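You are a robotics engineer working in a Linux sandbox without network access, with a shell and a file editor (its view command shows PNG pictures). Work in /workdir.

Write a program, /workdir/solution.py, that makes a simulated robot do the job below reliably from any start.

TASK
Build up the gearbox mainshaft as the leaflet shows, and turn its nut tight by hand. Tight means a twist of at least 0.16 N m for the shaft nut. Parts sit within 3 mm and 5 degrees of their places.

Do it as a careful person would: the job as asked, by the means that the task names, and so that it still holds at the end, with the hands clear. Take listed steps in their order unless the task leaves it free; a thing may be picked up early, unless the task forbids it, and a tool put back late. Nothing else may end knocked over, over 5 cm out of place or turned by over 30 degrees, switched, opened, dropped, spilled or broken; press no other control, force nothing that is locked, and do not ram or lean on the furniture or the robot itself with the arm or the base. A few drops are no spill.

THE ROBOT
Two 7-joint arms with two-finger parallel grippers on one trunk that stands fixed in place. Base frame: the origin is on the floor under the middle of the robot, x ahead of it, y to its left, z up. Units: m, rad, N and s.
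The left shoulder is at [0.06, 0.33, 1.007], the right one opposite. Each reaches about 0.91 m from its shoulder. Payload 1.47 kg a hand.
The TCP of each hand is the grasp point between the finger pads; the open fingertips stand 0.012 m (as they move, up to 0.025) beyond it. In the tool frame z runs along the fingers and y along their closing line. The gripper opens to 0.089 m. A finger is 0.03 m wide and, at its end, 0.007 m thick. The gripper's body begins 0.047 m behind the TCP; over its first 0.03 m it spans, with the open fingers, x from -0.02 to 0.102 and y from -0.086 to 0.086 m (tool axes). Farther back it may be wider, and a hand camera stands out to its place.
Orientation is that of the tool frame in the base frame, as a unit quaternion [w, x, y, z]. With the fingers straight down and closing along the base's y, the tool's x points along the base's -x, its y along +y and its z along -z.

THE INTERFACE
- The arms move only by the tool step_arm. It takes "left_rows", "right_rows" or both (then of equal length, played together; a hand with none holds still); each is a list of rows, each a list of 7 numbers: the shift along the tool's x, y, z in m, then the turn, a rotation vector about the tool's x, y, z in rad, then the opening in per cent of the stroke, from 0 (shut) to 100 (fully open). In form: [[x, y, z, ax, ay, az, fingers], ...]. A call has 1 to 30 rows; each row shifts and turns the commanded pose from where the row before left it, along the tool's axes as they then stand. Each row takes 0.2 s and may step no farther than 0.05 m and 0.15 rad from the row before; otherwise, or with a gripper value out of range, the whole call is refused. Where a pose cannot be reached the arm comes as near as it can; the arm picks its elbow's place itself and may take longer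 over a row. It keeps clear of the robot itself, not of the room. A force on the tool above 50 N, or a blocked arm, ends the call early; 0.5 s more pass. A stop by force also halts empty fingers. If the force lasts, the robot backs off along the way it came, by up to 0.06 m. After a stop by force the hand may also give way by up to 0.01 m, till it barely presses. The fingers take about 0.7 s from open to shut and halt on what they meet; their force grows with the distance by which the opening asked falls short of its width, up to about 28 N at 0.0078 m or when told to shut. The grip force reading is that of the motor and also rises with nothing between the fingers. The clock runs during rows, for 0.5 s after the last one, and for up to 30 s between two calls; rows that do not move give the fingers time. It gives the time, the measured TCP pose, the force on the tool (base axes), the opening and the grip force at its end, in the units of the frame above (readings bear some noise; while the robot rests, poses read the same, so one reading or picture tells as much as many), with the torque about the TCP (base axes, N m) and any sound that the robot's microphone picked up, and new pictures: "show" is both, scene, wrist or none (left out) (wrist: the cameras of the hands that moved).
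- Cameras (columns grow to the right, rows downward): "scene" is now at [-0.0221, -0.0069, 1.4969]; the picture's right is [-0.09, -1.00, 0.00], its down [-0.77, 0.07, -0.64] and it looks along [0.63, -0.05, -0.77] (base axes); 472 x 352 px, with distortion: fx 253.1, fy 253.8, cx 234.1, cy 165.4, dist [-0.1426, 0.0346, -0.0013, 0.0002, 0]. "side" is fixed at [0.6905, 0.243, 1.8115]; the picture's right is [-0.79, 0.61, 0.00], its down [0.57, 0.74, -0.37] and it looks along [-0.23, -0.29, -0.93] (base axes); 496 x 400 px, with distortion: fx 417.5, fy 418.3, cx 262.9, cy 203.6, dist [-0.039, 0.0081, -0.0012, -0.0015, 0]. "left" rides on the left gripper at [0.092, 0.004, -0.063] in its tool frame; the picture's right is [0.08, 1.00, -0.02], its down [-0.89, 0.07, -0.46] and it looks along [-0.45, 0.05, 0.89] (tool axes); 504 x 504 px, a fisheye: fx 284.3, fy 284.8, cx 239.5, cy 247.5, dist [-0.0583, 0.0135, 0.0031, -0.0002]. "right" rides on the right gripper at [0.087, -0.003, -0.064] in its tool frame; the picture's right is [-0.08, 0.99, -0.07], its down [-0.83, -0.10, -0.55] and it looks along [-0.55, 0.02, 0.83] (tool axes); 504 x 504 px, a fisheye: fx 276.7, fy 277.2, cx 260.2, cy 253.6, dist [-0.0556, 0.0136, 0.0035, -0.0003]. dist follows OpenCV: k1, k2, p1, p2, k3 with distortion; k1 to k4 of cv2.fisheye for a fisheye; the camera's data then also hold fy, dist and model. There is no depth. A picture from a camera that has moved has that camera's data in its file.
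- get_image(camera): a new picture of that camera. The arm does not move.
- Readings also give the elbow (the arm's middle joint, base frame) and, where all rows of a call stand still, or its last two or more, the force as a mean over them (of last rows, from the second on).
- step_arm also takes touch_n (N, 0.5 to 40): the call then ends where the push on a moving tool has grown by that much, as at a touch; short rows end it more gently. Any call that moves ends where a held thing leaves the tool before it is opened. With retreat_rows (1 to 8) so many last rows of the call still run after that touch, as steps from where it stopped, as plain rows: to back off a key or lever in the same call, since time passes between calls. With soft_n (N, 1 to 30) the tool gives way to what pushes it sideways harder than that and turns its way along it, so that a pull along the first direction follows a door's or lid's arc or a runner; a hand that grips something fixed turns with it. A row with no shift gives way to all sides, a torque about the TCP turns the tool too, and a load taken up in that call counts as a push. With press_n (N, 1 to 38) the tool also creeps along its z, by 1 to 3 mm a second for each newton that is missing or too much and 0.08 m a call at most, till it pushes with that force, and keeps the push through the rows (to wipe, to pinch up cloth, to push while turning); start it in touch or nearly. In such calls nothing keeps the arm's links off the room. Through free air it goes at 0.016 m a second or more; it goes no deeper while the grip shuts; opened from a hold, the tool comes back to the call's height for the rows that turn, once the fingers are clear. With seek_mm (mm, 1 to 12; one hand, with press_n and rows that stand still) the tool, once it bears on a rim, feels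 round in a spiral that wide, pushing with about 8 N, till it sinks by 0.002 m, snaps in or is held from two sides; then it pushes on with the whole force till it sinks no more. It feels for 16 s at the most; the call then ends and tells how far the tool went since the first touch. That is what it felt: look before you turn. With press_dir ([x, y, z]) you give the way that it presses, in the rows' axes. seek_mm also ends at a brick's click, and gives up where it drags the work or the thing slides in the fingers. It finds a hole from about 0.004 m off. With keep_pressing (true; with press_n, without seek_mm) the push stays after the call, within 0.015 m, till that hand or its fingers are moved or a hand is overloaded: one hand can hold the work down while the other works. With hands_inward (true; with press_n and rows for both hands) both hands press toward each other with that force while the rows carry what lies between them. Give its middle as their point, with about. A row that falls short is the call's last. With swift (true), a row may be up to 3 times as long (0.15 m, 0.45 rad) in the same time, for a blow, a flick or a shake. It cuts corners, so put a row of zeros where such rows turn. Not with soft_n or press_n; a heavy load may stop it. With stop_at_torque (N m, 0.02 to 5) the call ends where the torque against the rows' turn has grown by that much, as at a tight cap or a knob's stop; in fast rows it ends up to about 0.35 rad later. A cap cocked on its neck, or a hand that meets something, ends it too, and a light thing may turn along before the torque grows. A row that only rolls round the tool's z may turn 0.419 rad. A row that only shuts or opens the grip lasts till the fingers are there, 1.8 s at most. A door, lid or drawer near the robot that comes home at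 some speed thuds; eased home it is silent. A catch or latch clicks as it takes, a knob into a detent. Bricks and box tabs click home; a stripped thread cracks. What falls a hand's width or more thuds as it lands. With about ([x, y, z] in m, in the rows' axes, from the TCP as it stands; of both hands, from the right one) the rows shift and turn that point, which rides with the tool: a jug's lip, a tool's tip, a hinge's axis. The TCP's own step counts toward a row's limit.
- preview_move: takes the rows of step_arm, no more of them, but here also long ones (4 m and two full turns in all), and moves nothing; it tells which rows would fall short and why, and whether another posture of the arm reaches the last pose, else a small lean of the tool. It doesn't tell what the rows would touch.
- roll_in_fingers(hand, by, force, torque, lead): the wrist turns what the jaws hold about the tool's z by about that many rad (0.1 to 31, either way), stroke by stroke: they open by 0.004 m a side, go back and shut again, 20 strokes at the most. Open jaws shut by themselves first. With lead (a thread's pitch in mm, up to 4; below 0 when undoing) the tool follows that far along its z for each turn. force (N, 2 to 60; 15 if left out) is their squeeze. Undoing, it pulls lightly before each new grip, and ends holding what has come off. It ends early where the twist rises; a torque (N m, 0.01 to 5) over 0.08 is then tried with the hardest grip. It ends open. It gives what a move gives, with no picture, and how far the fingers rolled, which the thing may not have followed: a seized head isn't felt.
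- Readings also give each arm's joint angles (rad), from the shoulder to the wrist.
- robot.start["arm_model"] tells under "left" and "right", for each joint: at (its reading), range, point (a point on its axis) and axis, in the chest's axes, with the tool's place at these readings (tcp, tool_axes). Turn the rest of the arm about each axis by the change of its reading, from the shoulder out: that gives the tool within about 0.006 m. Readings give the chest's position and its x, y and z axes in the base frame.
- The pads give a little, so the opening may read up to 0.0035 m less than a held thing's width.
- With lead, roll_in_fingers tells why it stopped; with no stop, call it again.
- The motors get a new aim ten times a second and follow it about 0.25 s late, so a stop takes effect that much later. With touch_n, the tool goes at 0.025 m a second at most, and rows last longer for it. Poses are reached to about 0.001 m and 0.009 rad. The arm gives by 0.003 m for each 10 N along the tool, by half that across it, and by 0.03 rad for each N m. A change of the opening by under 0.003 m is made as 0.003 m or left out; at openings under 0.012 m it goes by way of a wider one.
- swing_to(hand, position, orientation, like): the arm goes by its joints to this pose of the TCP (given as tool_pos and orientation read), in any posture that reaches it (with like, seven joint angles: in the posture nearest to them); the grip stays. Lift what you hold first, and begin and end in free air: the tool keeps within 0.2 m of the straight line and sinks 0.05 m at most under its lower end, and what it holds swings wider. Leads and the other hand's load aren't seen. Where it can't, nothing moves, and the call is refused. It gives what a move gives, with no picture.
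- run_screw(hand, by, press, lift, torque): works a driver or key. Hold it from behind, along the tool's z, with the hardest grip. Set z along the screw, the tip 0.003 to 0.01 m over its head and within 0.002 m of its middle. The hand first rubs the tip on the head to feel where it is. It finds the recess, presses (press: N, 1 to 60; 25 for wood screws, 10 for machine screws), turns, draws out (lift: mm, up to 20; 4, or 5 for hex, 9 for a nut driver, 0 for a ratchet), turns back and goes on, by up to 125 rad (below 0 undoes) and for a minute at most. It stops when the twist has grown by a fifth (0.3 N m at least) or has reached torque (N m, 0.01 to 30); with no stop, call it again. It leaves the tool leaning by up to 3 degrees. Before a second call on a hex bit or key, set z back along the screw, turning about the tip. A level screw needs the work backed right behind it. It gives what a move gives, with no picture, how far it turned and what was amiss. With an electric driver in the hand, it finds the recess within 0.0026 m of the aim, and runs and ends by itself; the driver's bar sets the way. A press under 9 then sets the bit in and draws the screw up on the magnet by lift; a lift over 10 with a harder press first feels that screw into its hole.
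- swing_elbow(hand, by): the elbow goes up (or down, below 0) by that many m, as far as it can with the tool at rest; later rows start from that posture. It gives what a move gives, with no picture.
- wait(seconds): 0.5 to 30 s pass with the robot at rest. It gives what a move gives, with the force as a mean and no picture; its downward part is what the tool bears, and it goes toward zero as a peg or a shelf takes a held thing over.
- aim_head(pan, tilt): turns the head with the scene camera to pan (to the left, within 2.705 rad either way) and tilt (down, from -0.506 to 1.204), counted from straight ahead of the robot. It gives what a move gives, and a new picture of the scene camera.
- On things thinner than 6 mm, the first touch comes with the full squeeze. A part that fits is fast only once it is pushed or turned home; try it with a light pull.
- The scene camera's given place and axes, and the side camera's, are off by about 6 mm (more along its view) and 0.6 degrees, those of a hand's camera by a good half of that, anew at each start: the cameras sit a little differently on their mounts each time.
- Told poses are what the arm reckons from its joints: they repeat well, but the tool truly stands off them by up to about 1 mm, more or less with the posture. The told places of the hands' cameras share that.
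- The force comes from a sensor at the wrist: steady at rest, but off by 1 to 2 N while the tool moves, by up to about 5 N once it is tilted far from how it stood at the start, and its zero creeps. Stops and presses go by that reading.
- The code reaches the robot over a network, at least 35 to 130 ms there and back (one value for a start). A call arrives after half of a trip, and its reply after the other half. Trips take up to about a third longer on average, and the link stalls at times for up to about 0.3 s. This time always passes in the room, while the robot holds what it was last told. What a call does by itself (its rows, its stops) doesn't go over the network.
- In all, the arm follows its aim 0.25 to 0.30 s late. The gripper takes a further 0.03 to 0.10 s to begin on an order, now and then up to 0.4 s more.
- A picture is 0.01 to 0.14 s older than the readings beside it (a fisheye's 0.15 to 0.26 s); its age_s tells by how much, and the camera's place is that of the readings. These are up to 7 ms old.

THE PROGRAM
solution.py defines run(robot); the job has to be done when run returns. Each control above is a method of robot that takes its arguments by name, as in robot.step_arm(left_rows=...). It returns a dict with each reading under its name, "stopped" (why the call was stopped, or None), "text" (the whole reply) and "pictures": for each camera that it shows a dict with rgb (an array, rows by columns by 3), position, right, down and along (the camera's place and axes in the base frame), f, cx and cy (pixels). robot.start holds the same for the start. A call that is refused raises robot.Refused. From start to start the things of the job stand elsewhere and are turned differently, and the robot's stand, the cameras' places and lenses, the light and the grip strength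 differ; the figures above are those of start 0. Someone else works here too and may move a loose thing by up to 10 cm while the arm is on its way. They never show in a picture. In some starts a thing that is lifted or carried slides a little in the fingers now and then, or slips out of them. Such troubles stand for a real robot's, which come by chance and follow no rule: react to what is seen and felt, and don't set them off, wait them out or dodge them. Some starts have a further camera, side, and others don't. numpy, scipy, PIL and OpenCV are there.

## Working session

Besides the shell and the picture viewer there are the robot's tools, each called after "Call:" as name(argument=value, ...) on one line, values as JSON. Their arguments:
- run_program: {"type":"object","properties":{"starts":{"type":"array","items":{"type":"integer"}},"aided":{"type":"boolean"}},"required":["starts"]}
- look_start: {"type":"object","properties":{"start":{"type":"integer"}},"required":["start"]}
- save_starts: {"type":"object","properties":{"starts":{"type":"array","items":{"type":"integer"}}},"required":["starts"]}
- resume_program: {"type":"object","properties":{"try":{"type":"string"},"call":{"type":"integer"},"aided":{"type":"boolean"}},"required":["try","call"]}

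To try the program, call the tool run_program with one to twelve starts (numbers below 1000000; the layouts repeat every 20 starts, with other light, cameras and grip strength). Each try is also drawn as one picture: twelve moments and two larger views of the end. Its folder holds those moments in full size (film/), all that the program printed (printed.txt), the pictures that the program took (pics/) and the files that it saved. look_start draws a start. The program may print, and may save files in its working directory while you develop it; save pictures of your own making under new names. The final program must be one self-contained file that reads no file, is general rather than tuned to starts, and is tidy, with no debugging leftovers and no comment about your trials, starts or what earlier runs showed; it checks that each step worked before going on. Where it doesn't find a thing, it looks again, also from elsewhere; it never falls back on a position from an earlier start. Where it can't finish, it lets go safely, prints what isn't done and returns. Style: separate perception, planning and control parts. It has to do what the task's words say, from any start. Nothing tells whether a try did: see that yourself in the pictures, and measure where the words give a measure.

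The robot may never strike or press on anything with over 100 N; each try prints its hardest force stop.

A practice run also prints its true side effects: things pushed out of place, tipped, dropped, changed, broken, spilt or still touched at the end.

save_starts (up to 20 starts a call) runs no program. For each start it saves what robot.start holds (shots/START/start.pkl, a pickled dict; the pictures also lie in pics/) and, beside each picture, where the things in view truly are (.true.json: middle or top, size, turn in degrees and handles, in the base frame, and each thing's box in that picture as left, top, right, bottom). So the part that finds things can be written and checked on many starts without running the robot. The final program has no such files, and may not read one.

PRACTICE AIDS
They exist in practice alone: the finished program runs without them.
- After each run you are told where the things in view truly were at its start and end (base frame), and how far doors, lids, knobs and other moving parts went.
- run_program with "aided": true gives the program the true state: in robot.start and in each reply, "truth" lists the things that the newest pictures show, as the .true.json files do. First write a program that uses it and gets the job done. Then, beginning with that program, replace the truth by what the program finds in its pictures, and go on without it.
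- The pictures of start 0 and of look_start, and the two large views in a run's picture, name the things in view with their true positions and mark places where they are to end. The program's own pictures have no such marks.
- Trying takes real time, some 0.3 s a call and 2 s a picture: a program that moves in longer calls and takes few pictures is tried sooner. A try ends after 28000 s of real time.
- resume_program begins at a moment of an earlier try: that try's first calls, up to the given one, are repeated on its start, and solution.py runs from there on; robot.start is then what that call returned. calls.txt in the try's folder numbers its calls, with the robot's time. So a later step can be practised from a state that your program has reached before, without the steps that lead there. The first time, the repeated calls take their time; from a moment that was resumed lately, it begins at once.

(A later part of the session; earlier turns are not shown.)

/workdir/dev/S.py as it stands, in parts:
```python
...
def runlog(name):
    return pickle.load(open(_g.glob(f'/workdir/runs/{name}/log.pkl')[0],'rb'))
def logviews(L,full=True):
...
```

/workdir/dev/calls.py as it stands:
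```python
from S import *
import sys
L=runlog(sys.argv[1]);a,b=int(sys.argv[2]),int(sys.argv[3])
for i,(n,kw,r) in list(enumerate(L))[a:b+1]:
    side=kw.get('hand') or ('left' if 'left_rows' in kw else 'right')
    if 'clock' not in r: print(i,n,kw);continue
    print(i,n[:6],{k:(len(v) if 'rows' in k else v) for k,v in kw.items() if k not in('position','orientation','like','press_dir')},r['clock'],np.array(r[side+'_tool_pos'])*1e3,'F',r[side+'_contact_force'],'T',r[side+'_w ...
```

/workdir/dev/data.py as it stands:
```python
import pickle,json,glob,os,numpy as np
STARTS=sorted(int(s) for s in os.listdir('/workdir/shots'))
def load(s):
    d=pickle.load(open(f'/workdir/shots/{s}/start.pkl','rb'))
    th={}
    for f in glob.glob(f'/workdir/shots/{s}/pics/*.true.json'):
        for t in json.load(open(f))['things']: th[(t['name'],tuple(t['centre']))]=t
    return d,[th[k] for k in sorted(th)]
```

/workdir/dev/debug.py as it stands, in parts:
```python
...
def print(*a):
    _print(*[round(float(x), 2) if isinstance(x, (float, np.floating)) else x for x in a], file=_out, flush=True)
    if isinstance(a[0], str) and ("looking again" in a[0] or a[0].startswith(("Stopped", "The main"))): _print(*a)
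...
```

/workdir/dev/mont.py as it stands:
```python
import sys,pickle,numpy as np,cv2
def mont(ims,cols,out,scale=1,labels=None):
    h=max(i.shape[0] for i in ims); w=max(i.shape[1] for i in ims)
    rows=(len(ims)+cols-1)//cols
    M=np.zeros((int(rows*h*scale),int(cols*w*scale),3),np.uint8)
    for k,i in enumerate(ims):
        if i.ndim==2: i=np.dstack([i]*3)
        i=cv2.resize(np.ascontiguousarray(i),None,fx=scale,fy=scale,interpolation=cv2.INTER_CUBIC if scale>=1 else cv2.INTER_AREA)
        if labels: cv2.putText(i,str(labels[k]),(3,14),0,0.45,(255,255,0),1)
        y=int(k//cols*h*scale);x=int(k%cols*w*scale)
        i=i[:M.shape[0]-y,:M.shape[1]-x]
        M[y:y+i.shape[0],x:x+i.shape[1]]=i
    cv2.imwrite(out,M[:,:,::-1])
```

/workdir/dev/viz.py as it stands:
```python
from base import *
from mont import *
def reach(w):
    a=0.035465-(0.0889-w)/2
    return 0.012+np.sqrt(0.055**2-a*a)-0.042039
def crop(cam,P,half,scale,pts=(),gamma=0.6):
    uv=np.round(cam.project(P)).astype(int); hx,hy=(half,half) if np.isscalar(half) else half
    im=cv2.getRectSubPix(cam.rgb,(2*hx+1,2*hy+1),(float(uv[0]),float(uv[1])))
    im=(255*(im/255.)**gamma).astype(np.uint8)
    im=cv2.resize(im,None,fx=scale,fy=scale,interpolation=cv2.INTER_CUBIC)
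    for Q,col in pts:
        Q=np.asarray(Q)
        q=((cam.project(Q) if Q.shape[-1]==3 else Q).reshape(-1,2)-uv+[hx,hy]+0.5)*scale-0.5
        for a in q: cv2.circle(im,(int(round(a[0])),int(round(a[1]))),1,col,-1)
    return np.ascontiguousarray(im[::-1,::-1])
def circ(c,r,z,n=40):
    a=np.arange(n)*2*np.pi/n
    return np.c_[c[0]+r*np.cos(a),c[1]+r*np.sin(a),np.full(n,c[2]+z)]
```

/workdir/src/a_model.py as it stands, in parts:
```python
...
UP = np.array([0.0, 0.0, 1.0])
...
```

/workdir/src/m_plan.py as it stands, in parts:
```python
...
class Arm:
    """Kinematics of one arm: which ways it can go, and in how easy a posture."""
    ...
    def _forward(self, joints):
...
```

Call:
run_program(starts=[0,4,15,18], aided=true)

```text
start 0: the program ran to its end; ended at 317 s after 153 calls; force stops 0; side effects: none; picture: runs/018_start0/film.png
truly, at the start (base frame, m): large bearing middle [0.573, 0.292, 0.748], turned 165.0 degrees; large gear middle [0.566, -0.267, 0.754], turned 69.0 degrees; synchro hub middle [0.524, -0.015, 0.753], turned 173.0 degrees; medium gear middle [0.642, -0.419, 0.752], turned 76.0 degrees; bronze spacer middle [0.57, 0.058, 0.747], turned 49.0 degrees; small gear middle [0.453, 0.114, 0.748], turned 10.0 degrees; small bearing middle [0.66, -0.205, 0.747], turned 107.0 degrees; synchro ring middle [0.486, -0.131, 0.745], turned 129.0 degrees; synchro ring middle [0.643, -0.309, 0.745], turned -148.0 degrees; shaft nut middle [0.726, 0.189, 0.748], turned -156.0 degrees
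truly, at the end (base frame, m): 
Traceback (most recent call last):
  File "solution.py", line 1300, in run
    try: _run(SPY)
         ~~~~^^^^^
  File "solution.py", line 1323, in _stage
    job.tour(b.plate, OVER_BENCH + OVER_SHAFT + ELSEWHERE)
    ~~~~~~~~^^^^^^^^^^^^^^^^^^^^^^^^^^^^^^^^^^^^^^^^^^^^^^
  File "solution.py", line 1050, in tour
    hand.travel(vantage(hand.arm, hand.joints, hand.aim, spot, twist, lean))
    ~~~~~~~~~~~^^^^^^^^^^^^^^^^^^^^^^^^^^^^^^^^^^^^^^^^^^^^^^^^^^^^^^^^^^^^^
  File "solution.py", line 956, in travel
    self.move(self.arm.across(self.aim, goal))
    ~~~~~~~~~^^^^^^^^^^^^^^^^^^^^^^^^^^^^^^^^^
  File "solution.py", line 953, in move
    raise Trouble(f"the {self.side} hand did not arrive ({stopped})")
<run_path>.Trouble: the left hand did not arrive (out of reach)

start 4: the program ran to its end; ended at 355 s after 173 calls; force stops 0; side effects: none; picture: runs/018_start4/film.png
truly, at the start (base frame, m): large bearing middle [0.564, 0.29, 0.752], turned -171.0 degrees; large gear middle [0.603, 0.014, 0.757], turned -118.0 degrees; synchro hub middle [0.53, 0.519, 0.757], turned 63.0 degrees; medium gear middle [0.637, 0.225, 0.755], turned -75.0 degrees; bronze spacer middle [0.692, -0.06, 0.751], turned -24.0 degrees; small gear middle [0.468, 0.036, 0.752], turned -48.0 degrees; small bearing middle [0.576, -0.139, 0.751], turned -33.0 degrees; synchro ring middle [0.39, 0.199, 0.749], turned -65.0 degrees; synchro ring middle [0.475, 0.218, 0.749], turned 35.0 degrees; shaft nut middle [0.476, 0.372, 0.751], turned -132.0 degrees
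truly, at the end (base frame, m): large bearing middle [0.591, 0.339, 0.752], turned -169.0 degrees; large gear middle [0.616, -0.018, 0.757], turned 169.0 degrees; synchro hub middle [0.53, 0.519, 0.757], turned 63.0 degrees; medium gear middle [0.637, 0.225, 0.755], turned -75.0 degrees; bronze spacer middle [0.692, -0.06, 0.751], turned -24.0 degrees; small gear middle [0.468, 0.036, 0.752], turned -48.0 degrees; small bearing middle [0.53, -0.079, 0.751], turned -174.0 degrees; synchro ring middle [0.39, 0.199, 0.749], turned -65.0 degrees; synchro ring middle [0.475, 0.218, 0.749], turned 35.0 degrees; shaft nut middle [0.418, 0.307, 0.762], turned 128.0 degrees

start 15: the program ran to its end; ended at 448 s after 214 calls; force stops 0; side effects: none; picture: runs/018_start15/film.png
truly, at the start (base frame, m): large bearing middle [0.49, 0.075, 0.747], turned -41.0 degrees; large gear middle [0.47, 0.204, 0.752], turned 54.0 degrees; synchro hub middle [0.523, -0.087, 0.752], turned -3.0 degrees; medium gear middle [0.557, 0.182, 0.75], turned -75.0 degrees; bronze spacer middle [0.614, -0.278, 0.745], turned -111.0 degrees; small gear middle [0.794, -0.367, 0.746], turned -125.0 degrees; small bearing middle [0.575, -0.205, 0.745], turned 35.0 degrees; synchro ring middle [0.546, -0.418, 0.743], turned 105.0 degrees; synchro ring middle [0.651, 0.045, 0.743], turned 101.0 degrees; shaft nut middle [0.722, 0.287, 0.746], turned -140.0 degrees
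truly, at the end (base frame, m): large bearing middle [0.544, 0.072, 0.747], turned -42.0 degrees; large gear middle [0.53, -0.148, 0.752], turned 99.0 degrees; synchro hub middle [0.507, -0.027, 0.752], turned -2.0 degrees; medium gear middle [0.521, 0.212, 0.75], turned -12.0 degrees; bronze spacer middle [0.614, -0.278, 0.745], turned -111.0 degrees; small gear middle [0.794, -0.367, 0.746], turned -125.0 degrees; small bearing middle [0.624, -0.444, 0.745], turned 40.0 degrees; synchro ring middle [0.545, -0.35, 0.743], turned -16.0 degrees; synchro ring middle [0.613, 0.184, 0.743], turned -174.0 degrees; shaft nut middle [0.722, 0.287, 0.746], turned -140.0 degrees

start 18: the program ran to its end; ended at 439 s after 215 calls; force stops 0; side effects: none; picture: runs/018_start18/film.png
truly, at the start (base frame, m): large bearing middle [0.489, 0.121, 0.754], turned -31.0 degrees; large gear middle [0.541, -0.095, 0.76], turned 136.0 degrees; synchro hub middle [0.385, 0.092, 0.759], turned 127.0 degrees; medium gear middle [0.424, 0.236, 0.758], turned -150.0 degrees; bronze spacer middle [0.528, 0.271, 0.753], turned -98.0 degrees; small gear middle [0.386, -0.17, 0.754], turned -160.0 degrees; small bearing middle [0.588, -0.198, 0.753], turned -43.0 degrees; synchro ring middle [0.434, -0.099, 0.751], turned -178.0 degrees; synchro ring middle [0.334, 0.23, 0.751], turned -106.0 degrees; shaft nut middle [0.463, -0.309, 0.753], turned -87.0 degrees
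truly, at the end (base frame, m): large bearing middle [0.544, 0.119, 0.754], turned -31.0 degrees; large gear middle [0.531, -0.15, 0.76], turned 91.0 degrees; synchro hub middle [0.385, 0.092, 0.759], turned 127.0 degrees; medium gear middle [0.45, 0.249, 0.758], turned 168.0 degrees; bronze spacer middle [0.528, 0.271, 0.753], turned -98.0 degrees; small gear middle [0.386, -0.17, 0.754], turned -160.0 degrees; small bearing middle [0.588, -0.198, 0.753], turned -43.0 degrees; synchro ring middle [0.438, -0.346, 0.751], turned -160.0 degrees; synchro ring middle [0.5, -0.204, 0.751], turned 16.0 degrees; shaft nut middle [0.542, -0.276, 0.753], turned -83.0 degrees
```

```bash
cd /workdir && for s in 0 4 15 18; do echo "## $s"; grep -v -E "near|shut|^bench|^[a-z]+ [a-z]+ \[" runs/018_start$s/out.txt | cut -c1-170; done; cd dev; python calls.py 018_start0 149 153 j; python calls.py 018_start15 37 43
```

```text
## 0
shaft [ 613.3 -117.1  741.4] 0.99 {'left': array([0.9, 0.6, 0.3]), 'right': array([ 0.1, -0.3, -0.8])} 10
===== bronze spacer left -0.55 0.35 0.35 cost 5.04 DRAG call 33
trouble it is no longer where it was looking again
DRAGGED [570.4  57.4 741.4] [630.4  57.4 741.4]
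===== synchro ring right -0.55 -0.7 -0.7 cost 5.01 DRAG call 40
DRAGGED [ 485.9 -131.3  741.4] [455.9 -79.3 741.4]
stock 10 of 10
===== synchro ring left 0.63 -2.79 1.22 cost 3.29 TOPPLE call 78
===== large gear right 0.63 -0.52 -0.87 cost 0.73 TOPPLE call 96
===== synchro ring right 0.63 -0.7 -1.22 cost 0.78 TOPPLE call 114
trouble the fingers did not close on it looking again
===== medium gear right 0.63 -1.22 -1.05 cost 1.46 TOPPLE call 125
      [140 300s] stopped in row 2 (right hand): the arm was blocked (forearm on something outside); the commanded pose is now t 
      [141 301s] stopped in row 2 (right hand): the arm was blocked; the commanded pose is now the measured one 
      [142 302s] stopped (right hand): the arm was blocked; the commanded pose is now the measured one 
trouble the right hand did not arrive (out of reach) looking again
===== small bearing right 0.63 1.92 -1.57 cost 1.25 TOPPLE call 143
      [143 303s] stopped in row 2 (right hand): the arm was blocked; the commanded pose is now the measured one 
      [144 304s] stopped in row 3 (right hand): the arm was blocked; the commanded pose is now the measured one 
      [145 305s] stopped in row 2 (right hand): the arm was blocked; the commanded pose is now the measured one 
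      [146 306s] stopped (right hand): the arm was blocked; the commanded pose is now the measured one 
trouble the right hand did not arrive (stopped in row 2 (right hand): the arm was blocked; the commanded pose is now the measured one) looking again
no plan shaft nut
SURVEY 147
calls 154 clock 317.3 cpu 31
## 4
shaft [568.6 162.4 743.5] 1.01 {'left': array([-0. , -0.2, -0. ]), 'right': array([0. , 0.9, 2. ])} 10
===== large bearing left -0.55 0.7 0.7 cost 5.00 DRAG call 34
DRAGGED [564.4 290.7 743.5] [594.4 342.7 743.5]
===== synchro ring left -0.55 0.7 0.7 cost 5.00 DRAG call 44
trouble it is no longer where it was looking again
DRAGGED [388.7 198.  743.5] [388.7 258.  743.5]
stock 10 of 10
no plan synchro ring
no plan synchro ring
===== small bearing right 0.63 -0.17 -0.7 cost 0.71 TOPPLE call 76
===== shaft nut left 0.63 2.09 0.7 cost 2.20 TOPPLE call 94
===== large gear right 0.63 -0.7 -1.57 cost 1.24 TOPPLE call 112
no plan medium gear
SURVEY 130
calls 174 clock 354.8 cpu 31
## 15
shaft [626.5 -86.  739.4] 1.03 {'left': array([ 0.4,  0.5, -0.3]), 'right': array([ 0.1, -0.4, -0.6])} 10
===== large bearing left -0.55 0.17 0.17 cost 5.00 DRAG call 33
DRAGGED [489.4  74.5 739.4] [549.4  74.5 739.4]
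===== synchro hub right -0.55 -1.05 -1.05 cost 5.03 DRAG call 43
DRAGGED [522.8 -86.8 739.4] [507.3 -28.9 739.4]
stock 10 of 10
===== large gear right 0.63 0.7 -1.22 cost 1.10 TOPPLE call 81
===== synchro ring right 0.63 -0.87 -1.05 cost 0.74 TOPPLE call 99
===== small bearing right 0.63 -0.52 -1.75 cost 0.77 TOPPLE call 117
===== medium gear left 0.63 0.35 0.7 cost 0.72 TOPPLE call 135
===== synchro ring left 0.63 0.17 1.4 cost 1.55 TOPPLE call 153
no plan shaft nut
SURVEY 171
calls 215 clock 447.5 cpu 31
## 18
shaft [498.5   0.5 746.5] 1.02 {'left': array([ 0.3, -0.1,  0.1]), 'right': array([-0.3,  0.4,  0.1])} 10
===== large bearing left -0.55 0.35 0.35 cost 5.00 DRAG call 33
DRAGGED [489.  121.  746.5] [549.  121.  746.5]
===== synchro ring left -0.55 0.7 0.7 cost 5.00 DRAG call 43
DRAGGED [333.9 229.  746.5] [349.4 287.  746.5]
stock 10 of 10
===== synchro ring right 0.63 2.09 -0.87 cost 3.35 TOPPLE call 81
===== shaft nut right 0.63 -1.22 -1.05 cost 0.79 TOPPLE call 99
===== synchro ring right 0.63 -1.22 -1.05 cost 1.67 TOPPLE call 117
===== medium gear left 0.63 1.75 1.22 cost 1.67 TOPPLE call 135
===== large gear right 0.63 1.57 -0.7 cost 1.66 TOPPLE call 153
no plan small bearing
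SURVEY 172
calls 216 clock 439.3 cpu 35
149 step_a {'left_rows': 5} 312.6 [526.2 241.9 956.2] F [0.6, -0.2, -0.2] T [0.03, 0.07, -0.01] w 0.0632 [-0.15  0.03  0.34  2.05 -0.01  1.07 -2.64] hardest press of base, trunk or arm so far: 35 N
stops so far: 7
150 step_a {'left_rows': 1, 'show': 'wrist'} 313.4 [526.2 241.8 956.3] F [0.7, -0.2, -0.3] T [0.02, 0.09, -0.01] w 0.0632 [-0.15  0.03  0.34  2.04 -0.01  1.07 -2.64] hardest press of base, trunk or arm so far: 35 N
stops so far: 7
151 step_a {'left_rows': 6} 315.2 [549.2  81.3 955.9] F [0.4, -0.3, 0.0] T [0.02, 0.04, 0.0] w 0.0632 [ 0.06  0.3   0.47  1.72 -0.15  1.16 -2.53] hardest press of base, trunk or arm so far: 35 N
stops so far: 7
152 step_a {'left_rows': 1, 'show': 'wrist'} 316.1 [548.9  81.3 955.6] F [0.5, -0.1, -0.3] T [0.01, 0.06, -0.01] w 0.0632 [ 0.06  0.3   0.47  1.72 -0.15  1.16 -2.53] hardest press of base, trunk or arm so far: 35 N
stops so far: 7
153 step_a {'left_rows': 7} 317.3 [569.   18.1 955.3] F [0.2, -0.1, -0.3] T [0.01, 0.02, -0.01] w 0.0632 [ 0.17  0.38  0.48  1.65 -0.29  1.05 -2.44] hardest press of base, trunk or arm so far: 35 N
stops so far: 7
37 step_a {'left_rows': 1, 'show': 'wrist'} 89.5 [487.9  74.6 814.9] F [-0.1, 0.3, 0.2] T [-0.08, -0.05, -0.01] w 0.0  
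38 step_a {'left_rows': 1} 90.4 [488.8  74.7 814.8] F [0.0, 0.1, 0.1] T [-0.05, -0.03, -0.02] w 0.0  
39 step_a {'left_rows': 19, 'touch_n': 3.0} 94.1 [488.7  74.2 775.6] F [0.0, 0.2, 0.2] T [-0.05, -0.05, -0.02] w 0.0  stopped in row 15 (left hand): the force on the tool changed by as
40 step_a {'left_rows': 28, 'press_n': 3.0} 100.3 [548.9  73.4 771.5] F [-0.9, 0.3, 3.7] T [-0.05, 0.01, -0.02] w 0.0  
41 step_a {'left_rows': 7} 102.4 [549.5  74.  954.1] F [0.0, 0.2, 0.1] T [-0.06, -0.05, -0.02] w 0.0  
42 step_a {'left_rows': 18} 106.6 [ 340.7  550.3 1060.6] F [-0.3, -0.1, 0.1] T [0.0, -0.04, -0.01] w 0.0  
43 step_a {'right_rows': 17} 110.8 [523.1 -87.4 953.6] F [-0.5, -0.3, 0.3] T [-0.01, -0.11, -0.05] w 0.0  
```

```bash
cd /workdir/dev; python calls.py 018_start0 133 146 j | cut -c1-230; python calls.py 018_start0 118 124 j | cut -c1-230; python - <<'E'
from S import *
L=runlog('018_start0')
for i in range(134,143): print(i,L[i][2]['right_elbow'])
print(L[140][2]['text'][-420:])
print(L[0][2]['arm_model']['right'])
E
ls ../runs/018_start0/film
```

```text
133 step_a {'right_rows': 1, 'show': 'wrist'} 284.4 [ 639.6 -416.3  773.9] F [-0.4, 0.1, 0.0] T [-0.04, -0.02, 0.01] w 0.0538 [-0.24  0.62  0.29  1.88 -1.19  0.82 -1.01] 
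134 step_a {'right_rows': 7} 286.5 [ 639.8 -416.7  955.8] F [0.4, -0.1, -2.4] T [-0.07, 0.02, -0.02] w 0.0538 [-0.3   0.3   0.38  1.84 -0.87  1.02 -1.39] 
135 step_a {'right_rows': 21} 291.5 [509.7 182.4 956.6] F [-0.4, 0.0, -2.1] T [0.01, -0.05, -0.06] w 0.0538 [-0.1   1.09  1.04  1.38  0.51  1.01 -1.82] 
136 step_a {'right_rows': 11} 294.3 [509.5 182.6 792.9] F [-0.4, -0.1, -1.7] T [-0.01, -0.08, -0.06] w 0.0538 [-0.02  1.38  0.94  1.27  0.44  0.96 -2.02] 
137 step_a {'right_rows': 10, 'touch_n': 4.0} 296.5 [509.6 182.9 775.1] F [-0.2, 0.1, -1.7] T [-0.02, -0.06, -0.04] w 0.0538 [ 0.    1.41  0.93  1.24  0.43  0.96 -2.03] stopped in row 8 (right hand): the force on the tool changed 
138 step_a {'right_rows': 1} 297.5 [509.6 182.9 775.2] F [-0.2, 0.0, -0.3] T [0.04, -0.03, -0.04] w 0.0683 [ 0.    1.41  0.93  1.24  0.43  0.96 -2.03] 
139 step_a {'right_rows': 6} 299.3 [516.7 152.1 791.1] F [-1.3, 1.9, -0.8] T [0.05, -0.02, -0.05] w 0.0683 [-0.07  1.38  0.93  1.27  0.42  1.04 -2.03] hardest press of base, trunk or arm so far: 31 N
140 step_a {'right_rows': 6} 300.2 [516.2 150.5 793.4] F [0.1, 0.0, -0.1] T [0.01, -0.03, -0.01] w 0.0683 [-0.07  1.37  0.93  1.28  0.43  1.04 -2.02] hardest press of base, trunk or arm so far: 35 N
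stops so far: 1
s
141 step_a {'right_rows': 26} 301.1 [512.5 148.7 794.2] F [-0.4, 0.2, -0.2] T [0.03, -0.03, -0.04] w 0.0683 [-0.08  1.36  0.93  1.3   0.43  1.04 -2.02] hardest press of base, trunk or arm so far: 35 N
stops so far: 2
s
142 swing_ {'hand': 'right'} 302.1 [508.2 144.9 792.4] F [-0.2, 0.0, -0.2] T [0.03, -0.03, -0.03] w 0.0683 [-0.09  1.35  0.92  1.31  0.41  1.04 -2.03] hardest press of base, trunk or arm so far: 35 N
stops so far: 3
s
143 step_a {'right_rows': 30} 303.2 [508.2 144.2 793.2] F [-0.4, 0.5, -0.1] T [0.02, -0.04, -0.04] w 0.0534 [-0.1   1.33  0.93  1.36  0.42  1.   -2.03] hardest press of base, trunk or arm so far: 35 N
stops so far: 4
s
144 step_a {'right_rows': 6} 304.2 [506.9 143.6 810.6] F [0.0, 0.0, -0.1] T [0.01, -0.03, -0.01] w 0.0534 [-0.12  1.29  0.94  1.39  0.43  0.99 -2.01] hardest press of base, trunk or arm so far: 35 N
stops so far: 5
s
145 step_a {'right_rows': 26} 305.1 [501.9 141.6 812.9] F [-0.4, -0.1, -0.3] T [0.04, -0.02, -0.06] w 0.0534 [-0.13  1.28  0.95  1.42  0.43  0.99 -2.02] hardest press of base, trunk or arm so far: 35 N
stops so far: 6
s
146 swing_ {'hand': 'right'} 306.1 [496.7 137.5 810.4] F [-0.4, 0.3, -0.4] T [0.04, -0.02, -0.03] w 0.0534 [-0.14  1.26  0.94  1.44  0.42  0.99 -2.02] hardest press of base, trunk or arm so far: 35 N
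stops so far: 7
s
118 step_a {'right_rows': 1, 'show': 'wrist'} 260.0 [ 638.6 -306.1  803.6] F [-0.1, 0.0, 0.1] T [-0.01, -0.01, 0.03] w 0.0636 [-0.22  0.48  0.37  2.05 -1.38  0.6  -1.18] 
119 step_a {'right_rows': 1} 260.9 [ 638.6 -306.1  803.7] F [-0.1, 0.0, 0.0] T [-0.02, -0.02, 0.02] w 0.0636 [-0.22  0.48  0.37  2.05 -1.38  0.6  -1.18] 
120 step_a {'right_rows': 8, 'touch_n': 4.0} 263.1 [ 638.1 -306.9  768.1] F [0.1, 0.0, 0.0] T [-0.02, 0.0, 0.02] w 0.0636 [-0.19  0.56  0.33  2.02 -1.49  0.59 -1.08] 
121 step_a {'right_rows': 2} 264.8 [ 638.4 -306.   769.5] F [-0.6, 0.6, 2.5] T [-0.03, -0.01, 0.01] w 0.0 [-0.19  0.56  0.34  2.02 -1.47  0.59 -1.1 ] 
122 step_a {'right_rows': 1} 266.1 [ 638.1 -306.8  768.9] F [0.2, 0.0, 0.0] T [-0.02, 0.02, 0.01] w 0.0636 [-0.19  0.56  0.33  2.02 -1.48  0.59 -1.1 ] 
123 step_a {'right_rows': 7} 268.2 [ 637.7 -306.5  956.1] F [0.4, 0.1, -0.3] T [-0.05, 0.02, -0.01] w 0.0636 [-0.3   0.17  0.48  2.05 -0.9   0.71 -1.66] 
124 step_a {'right_rows': 14} 271.6 [ 340.3 -550.6 1060. ] F [-0.1, -0.5, -0.2] T [0.06, -0.01, 0.02] w 0.0636 [-0.58 -0.42 -0.07  2.18 -0.03  1.38 -2.48] 
134 [0.192, -0.3501, 1.2729]
135 [0.335, -0.3119, 1.1189]
136 [0.3539, -0.2929, 1.0329]
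137 [0.3543, -0.288, 1.022]
138 [0.3543, -0.288, 1.022]
139 [0.3562, -0.308, 1.032]
140 [0.356, -0.3101, 1.034]
141 [0.356, -0.3129, 1.0371]
142 [0.3548, -0.3129, 1.0411]
 tool's z of: [5.236, -1.571]
the right forearm leant on something, up to 46 N
chest position: [-0.0001, 0.0001, 1.007]
chest axes: [[1.0, -0.0001, 0.0001], [0.0001, 1.0, 0.0], [-0.0001, 0.0, 1.0]]
head pan, tilt: [-0.086, 0.883]
hardest press of base, trunk or arm so far: 35 N
stops so far: 1
stopped in row 2 (right hand): the arm was blocked (forearm on something outside); the commanded pose is now the measured one
{'at': [1.17496, -0.65258, -0.44314, 1.94046, -0.2707, 1.79874, -2.38866], 'range': [[-3.05433, 3.05433], [-2.02458, 2.05949], [-3.05433, 3.05433], [-0.05236, 3.15905], [-3.05433, 3.05433], [-1.65806, 3.10669], [-3.05433, 3.05433]], 'point': [[0.06, -0.33, 0.0], [0.06, -0.33, 0.0], [-0.0086, -0.4942, 0.2328], [0.0267, -0.4681, 0.2616], [0.2723, -0.2666, 0.4113], [0.2723, -0.2666, 0.4113], [0.3277, -0.2148, 0.3141]], 'axis': [[0.0, 0.0, 1.0], [-0.9227, 0.3855, 0.0], [-0.2341, -0.5603, 0.7945], [-0.7022, 0.6627, 0.2604], [0.7116, 0.6658, 0.2245], [-0.6832, 0.7302, -0.0002], [-0.001, -0.0012, -1.0]], 'slides': [False, False, False, False, False, False, False], 'tcp': [0.3276, -0.215, 0.1644], 'tool_axes': [[-1.0, 0.0008, 0.001], [0.0008, 1.0, -0.0012], [-0.001, -0.0012, -1.0]]}
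00_0s.png
01_17s.png
02_35s.png
03_51s.png
04_86s.png
05_102s.png
06_129s.png
07_157s.png
08_193s.png
09_229s.png
10_272s.png
11_317s.png
```

View /workdir/runs/018_start0/film.png

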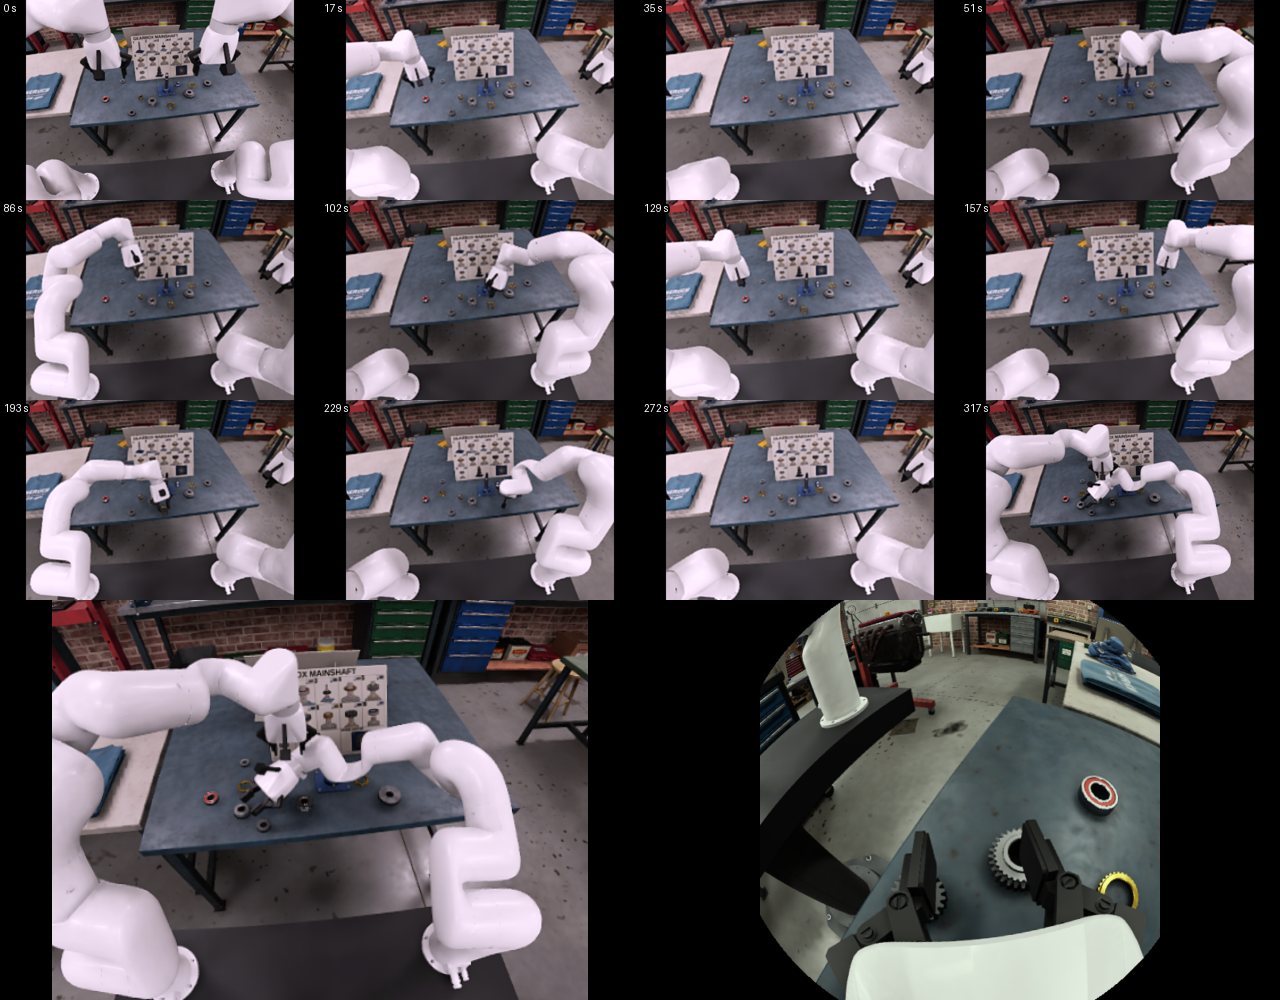

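```bash
cd /workdir/dev; cat > t34.py <<'E'
from S import *
L=runlog('018_start0');arm=Arm(L[0][2],'right')
top=np.array([.6133,-.1171,.7414+.1613*.99])
for i in range(136,147):
    at,ax,P,H=arm._forward(np.array([L[i][2]['right_joint angles']]));P=P[0];H=H[0]
    B=np.array([H[4],H[5],np.cross(H[4],H[5])]).T
    print(i,'wrist',P[5]*1e3,'shaft top in (fore,j6,n)',(top-P[5])@B*1e3,'up',UP@B)
V=logviews(L);ims=[v.rgb for v in V if v.call in(116,118,127,35,37)]
mont(ims,3,'o.png') if 0 else cv2.imwrite('o.png',np.vstack([np.hstack(ims[:3]),np.hstack((ims[3:]+ims)[:3])])[...,::-1])
print([v.call for v in V if v.call in(116,118,127,35,37)])
E
python t34.py; grep -A3 "call 114" ../runs/018_start0/out.txt;  grep -A3 "call 33" ../runs/018_start0/out.txt
```

```text
136 wrist [564.54 -49.96 889.99] shaft top in (fore,j6,n) [-36.91  -6.48  74.86] up [-0.5   0.87 -0.02]
137 wrist [564.8  -48.37 874.36] shaft top in (fore,j6,n) [-45.79   6.26  75.2 ] up [-0.51  0.86 -0.03]
138 wrist [564.8  -48.37 874.36] shaft top in (fore,j6,n) [-45.79   6.26  75.2 ] up [-0.51  0.86 -0.03]
139 wrist [580.18 -80.08 887.53] shaft top in (fore,j6,n) [-18.98   4.52  47.65] up [-0.5   0.86  0.  ]
140 wrist [579.05 -80.82 889.09] shaft top in (fore,j6,n) [-17.3    3.81  48.16] up [-0.5   0.86 -0.  ]
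141 wrist [576.29 -81.52 891.41] shaft top in (fore,j6,n) [-14.84   2.54  50.03] up [-0.51  0.86 -0.  ]
142 wrist [576.19 -83.15 894.62] shaft top in (fore,j6,n) [-11.8   -0.99  49.31] up [-0.51  0.86  0.03]
143 wrist [569.08 -83.82 897.47] shaft top in (fore,j6,n) [-7.91 -1.16 54.89] up [-0.52  0.85  0.01]
144 wrist [567.68 -84.78 913.79] shaft top in (fore,j6,n) [  1.54 -14.82  55.36] up [-0.51  0.86  0.02]
145 wrist [563.87 -86.58 916.84] shaft top in (fore,j6,n) [  5.5  -15.91  57.79] up [-0.51  0.86  0.01]
146 wrist [562.13 -87.8  918.78] shaft top in (fore,j6,n) [  8.18 -17.89  58.33] up [-0.52  0.86  0.03]
[35, 37, 116, 118, 127]
===== synchro ring right 0.63 -0.7 -1.22 cost 0.78 TOPPLE call 114
    near[116] TRUE [0.6 1.3 0.5] 0 | [-1.6 -0.4 -0. ] like 0.7 0.02
    near[118] TRUE [0.4 1.2 0.5] 0 | [ 0.2 -0.1  0. ] like 0.59 0.71
trouble the fingers did not close on it looking again
===== bronze spacer left -0.55 0.35 0.35 cost 5.04 DRAG call 33
    near[35] TRUE [ 0.   0.5 -0.4] 0 | [-1.2 -0.5 -0. ] like 0.72 0.07
    near[37] TRUE [-0.   0.6 -0.4] 0 | [ 0. -0.  0.] like -0.15 0.0
trouble it is no longer where it was looking again
```

View /workdir/dev/o.png

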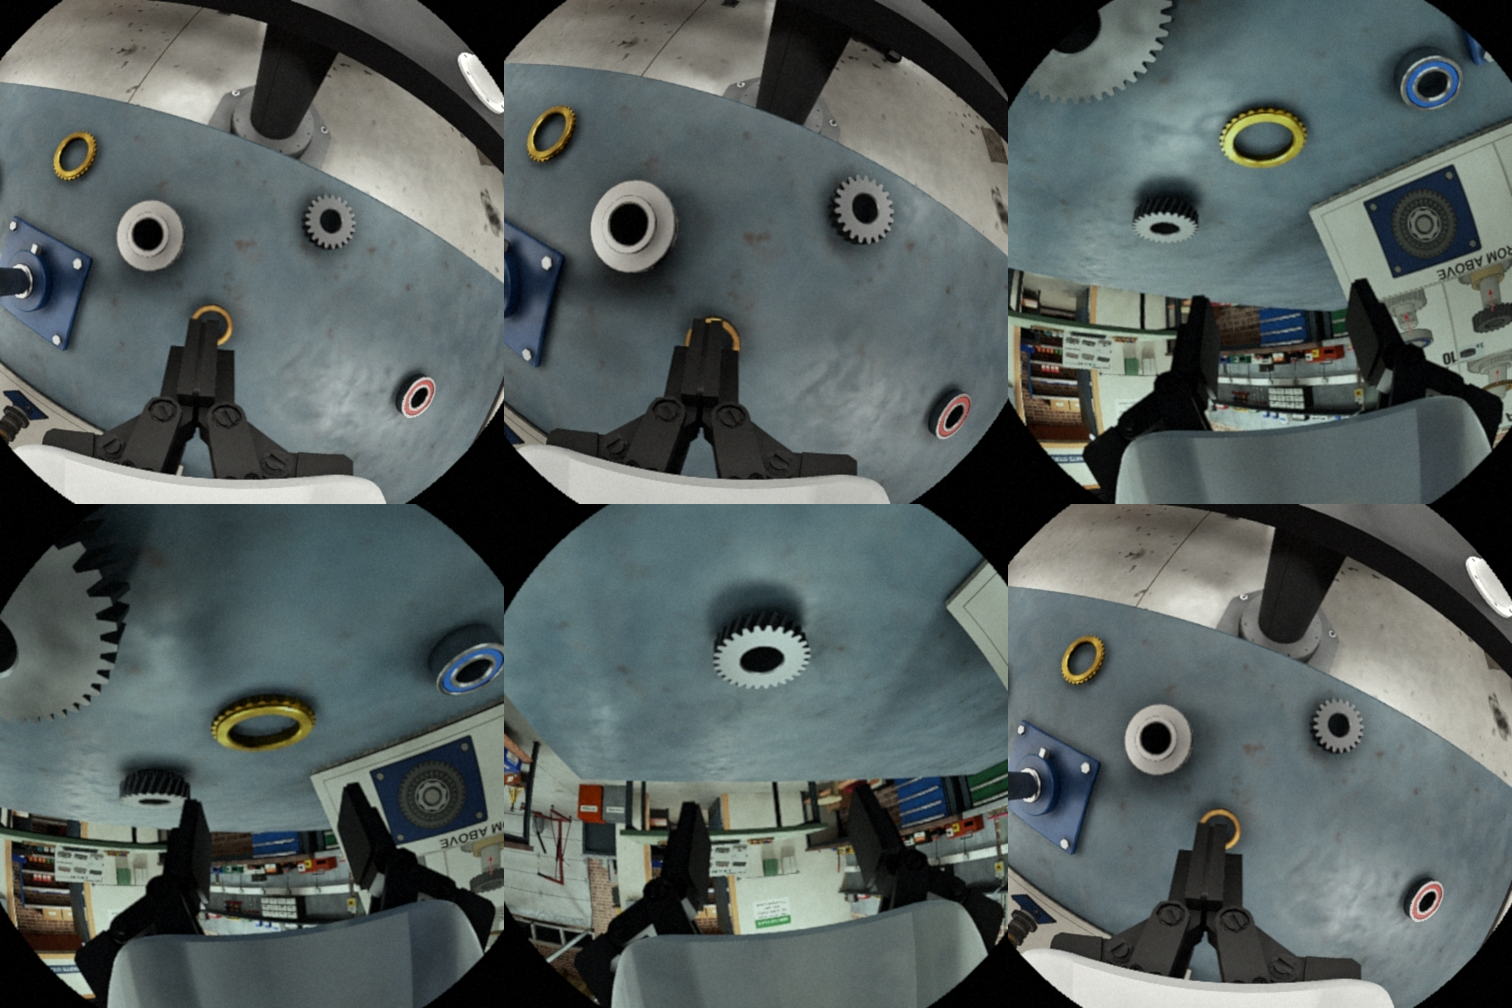

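```bash
cd /workdir/dev; python - <<'E'
from S import *
L=runlog('018_start0')
for i in range(114,126):
    print(i,[(t['centre'],t['tilt'],t['yaw']) for t in L[i][2].get('truth') or [] if 'ring' in t['name'].split()],L[i][2]['right_tool_pos'],L[i][2]['right_grip_width'])
L=runlog('017_start0')
for i in range(91,96):
    print(i,L[i][2]['right_tool_pos'],L[i][2]['right_grip_width'],L[i][2]['right_contact_force'])
E
```

```text
114 [([0.618, 0.182, 0.745], 180, -14.0), ([0.643, -0.309, 0.745], 0, -148.0)] [0.6389, -0.3054, 0.9562] 0.0636
115 [([0.618, 0.182, 0.745], 180, -14.0), ([0.643, -0.309, 0.745], 0, -148.0)] [0.6395, -0.3075, 0.859] 0.0636
116 [([0.618, 0.182, 0.745], 180, -14.0), ([0.643, -0.309, 0.745], 0, -148.0)] [0.6395, -0.3073, 0.859] 0.0636
117 [([0.618, 0.182, 0.745], 180, -14.0), ([0.643, -0.309, 0.745], 0, -148.0)] [0.6387, -0.306, 0.8035] 0.0636
118 [([0.618, 0.182, 0.745], 180, -14.0), ([0.643, -0.309, 0.745], 0, -148.0)] [0.6386, -0.3061, 0.8036] 0.0636
119 [([0.618, 0.182, 0.745], 180, -14.0), ([0.643, -0.309, 0.745], 0, -148.0)] [0.6386, -0.3061, 0.8037] 0.0636
120 [([0.618, 0.182, 0.745], 180, -14.0), ([0.607, -0.217, 0.745], 0, -143.0)] [0.6381, -0.3069, 0.7681] 0.0636
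121 [([0.618, 0.182, 0.745], 180, -14.0), ([0.607, -0.217, 0.745], 0, -143.0)] [0.6384, -0.306, 0.7695] 0.0
122 [([0.618, 0.182, 0.745], 180, -14.0), ([0.607, -0.217, 0.745], 0, -143.0)] [0.6381, -0.3068, 0.7689] 0.0636
123 [([0.618, 0.182, 0.745], 180, -14.0), ([0.607, -0.217, 0.745], 0, -143.0)] [0.6377, -0.3065, 0.9561] 0.0636
124 [([0.618, 0.182, 0.745], 180, -14.0), ([0.607, -0.217, 0.745], 0, -143.0)] [0.3403, -0.5506, 1.06] 0.0636
125 [([0.618, 0.182, 0.745], 180, -14.0), ([0.607, -0.217, 0.745], 0, -143.0)] [0.6406, -0.4139, 0.9571] 0.0686
91 [0.6389, -0.3069, 0.8032] 0.064 [0.0, 0.0, 0.0]
92 [0.6391, -0.307, 0.8035] 0.064 [-0.1, 0.1, 0.0]
93 [0.6386, -0.3069, 0.7685] 0.064 [-0.1, 0.0, 0.1]
94 [0.6386, -0.3065, 0.7686] 0.0495 [-0.1, 0.0, 0.1]
95 [0.6386, -0.3065, 0.7686] 0.0495 [-0.2, 0.0, 0.1]
```

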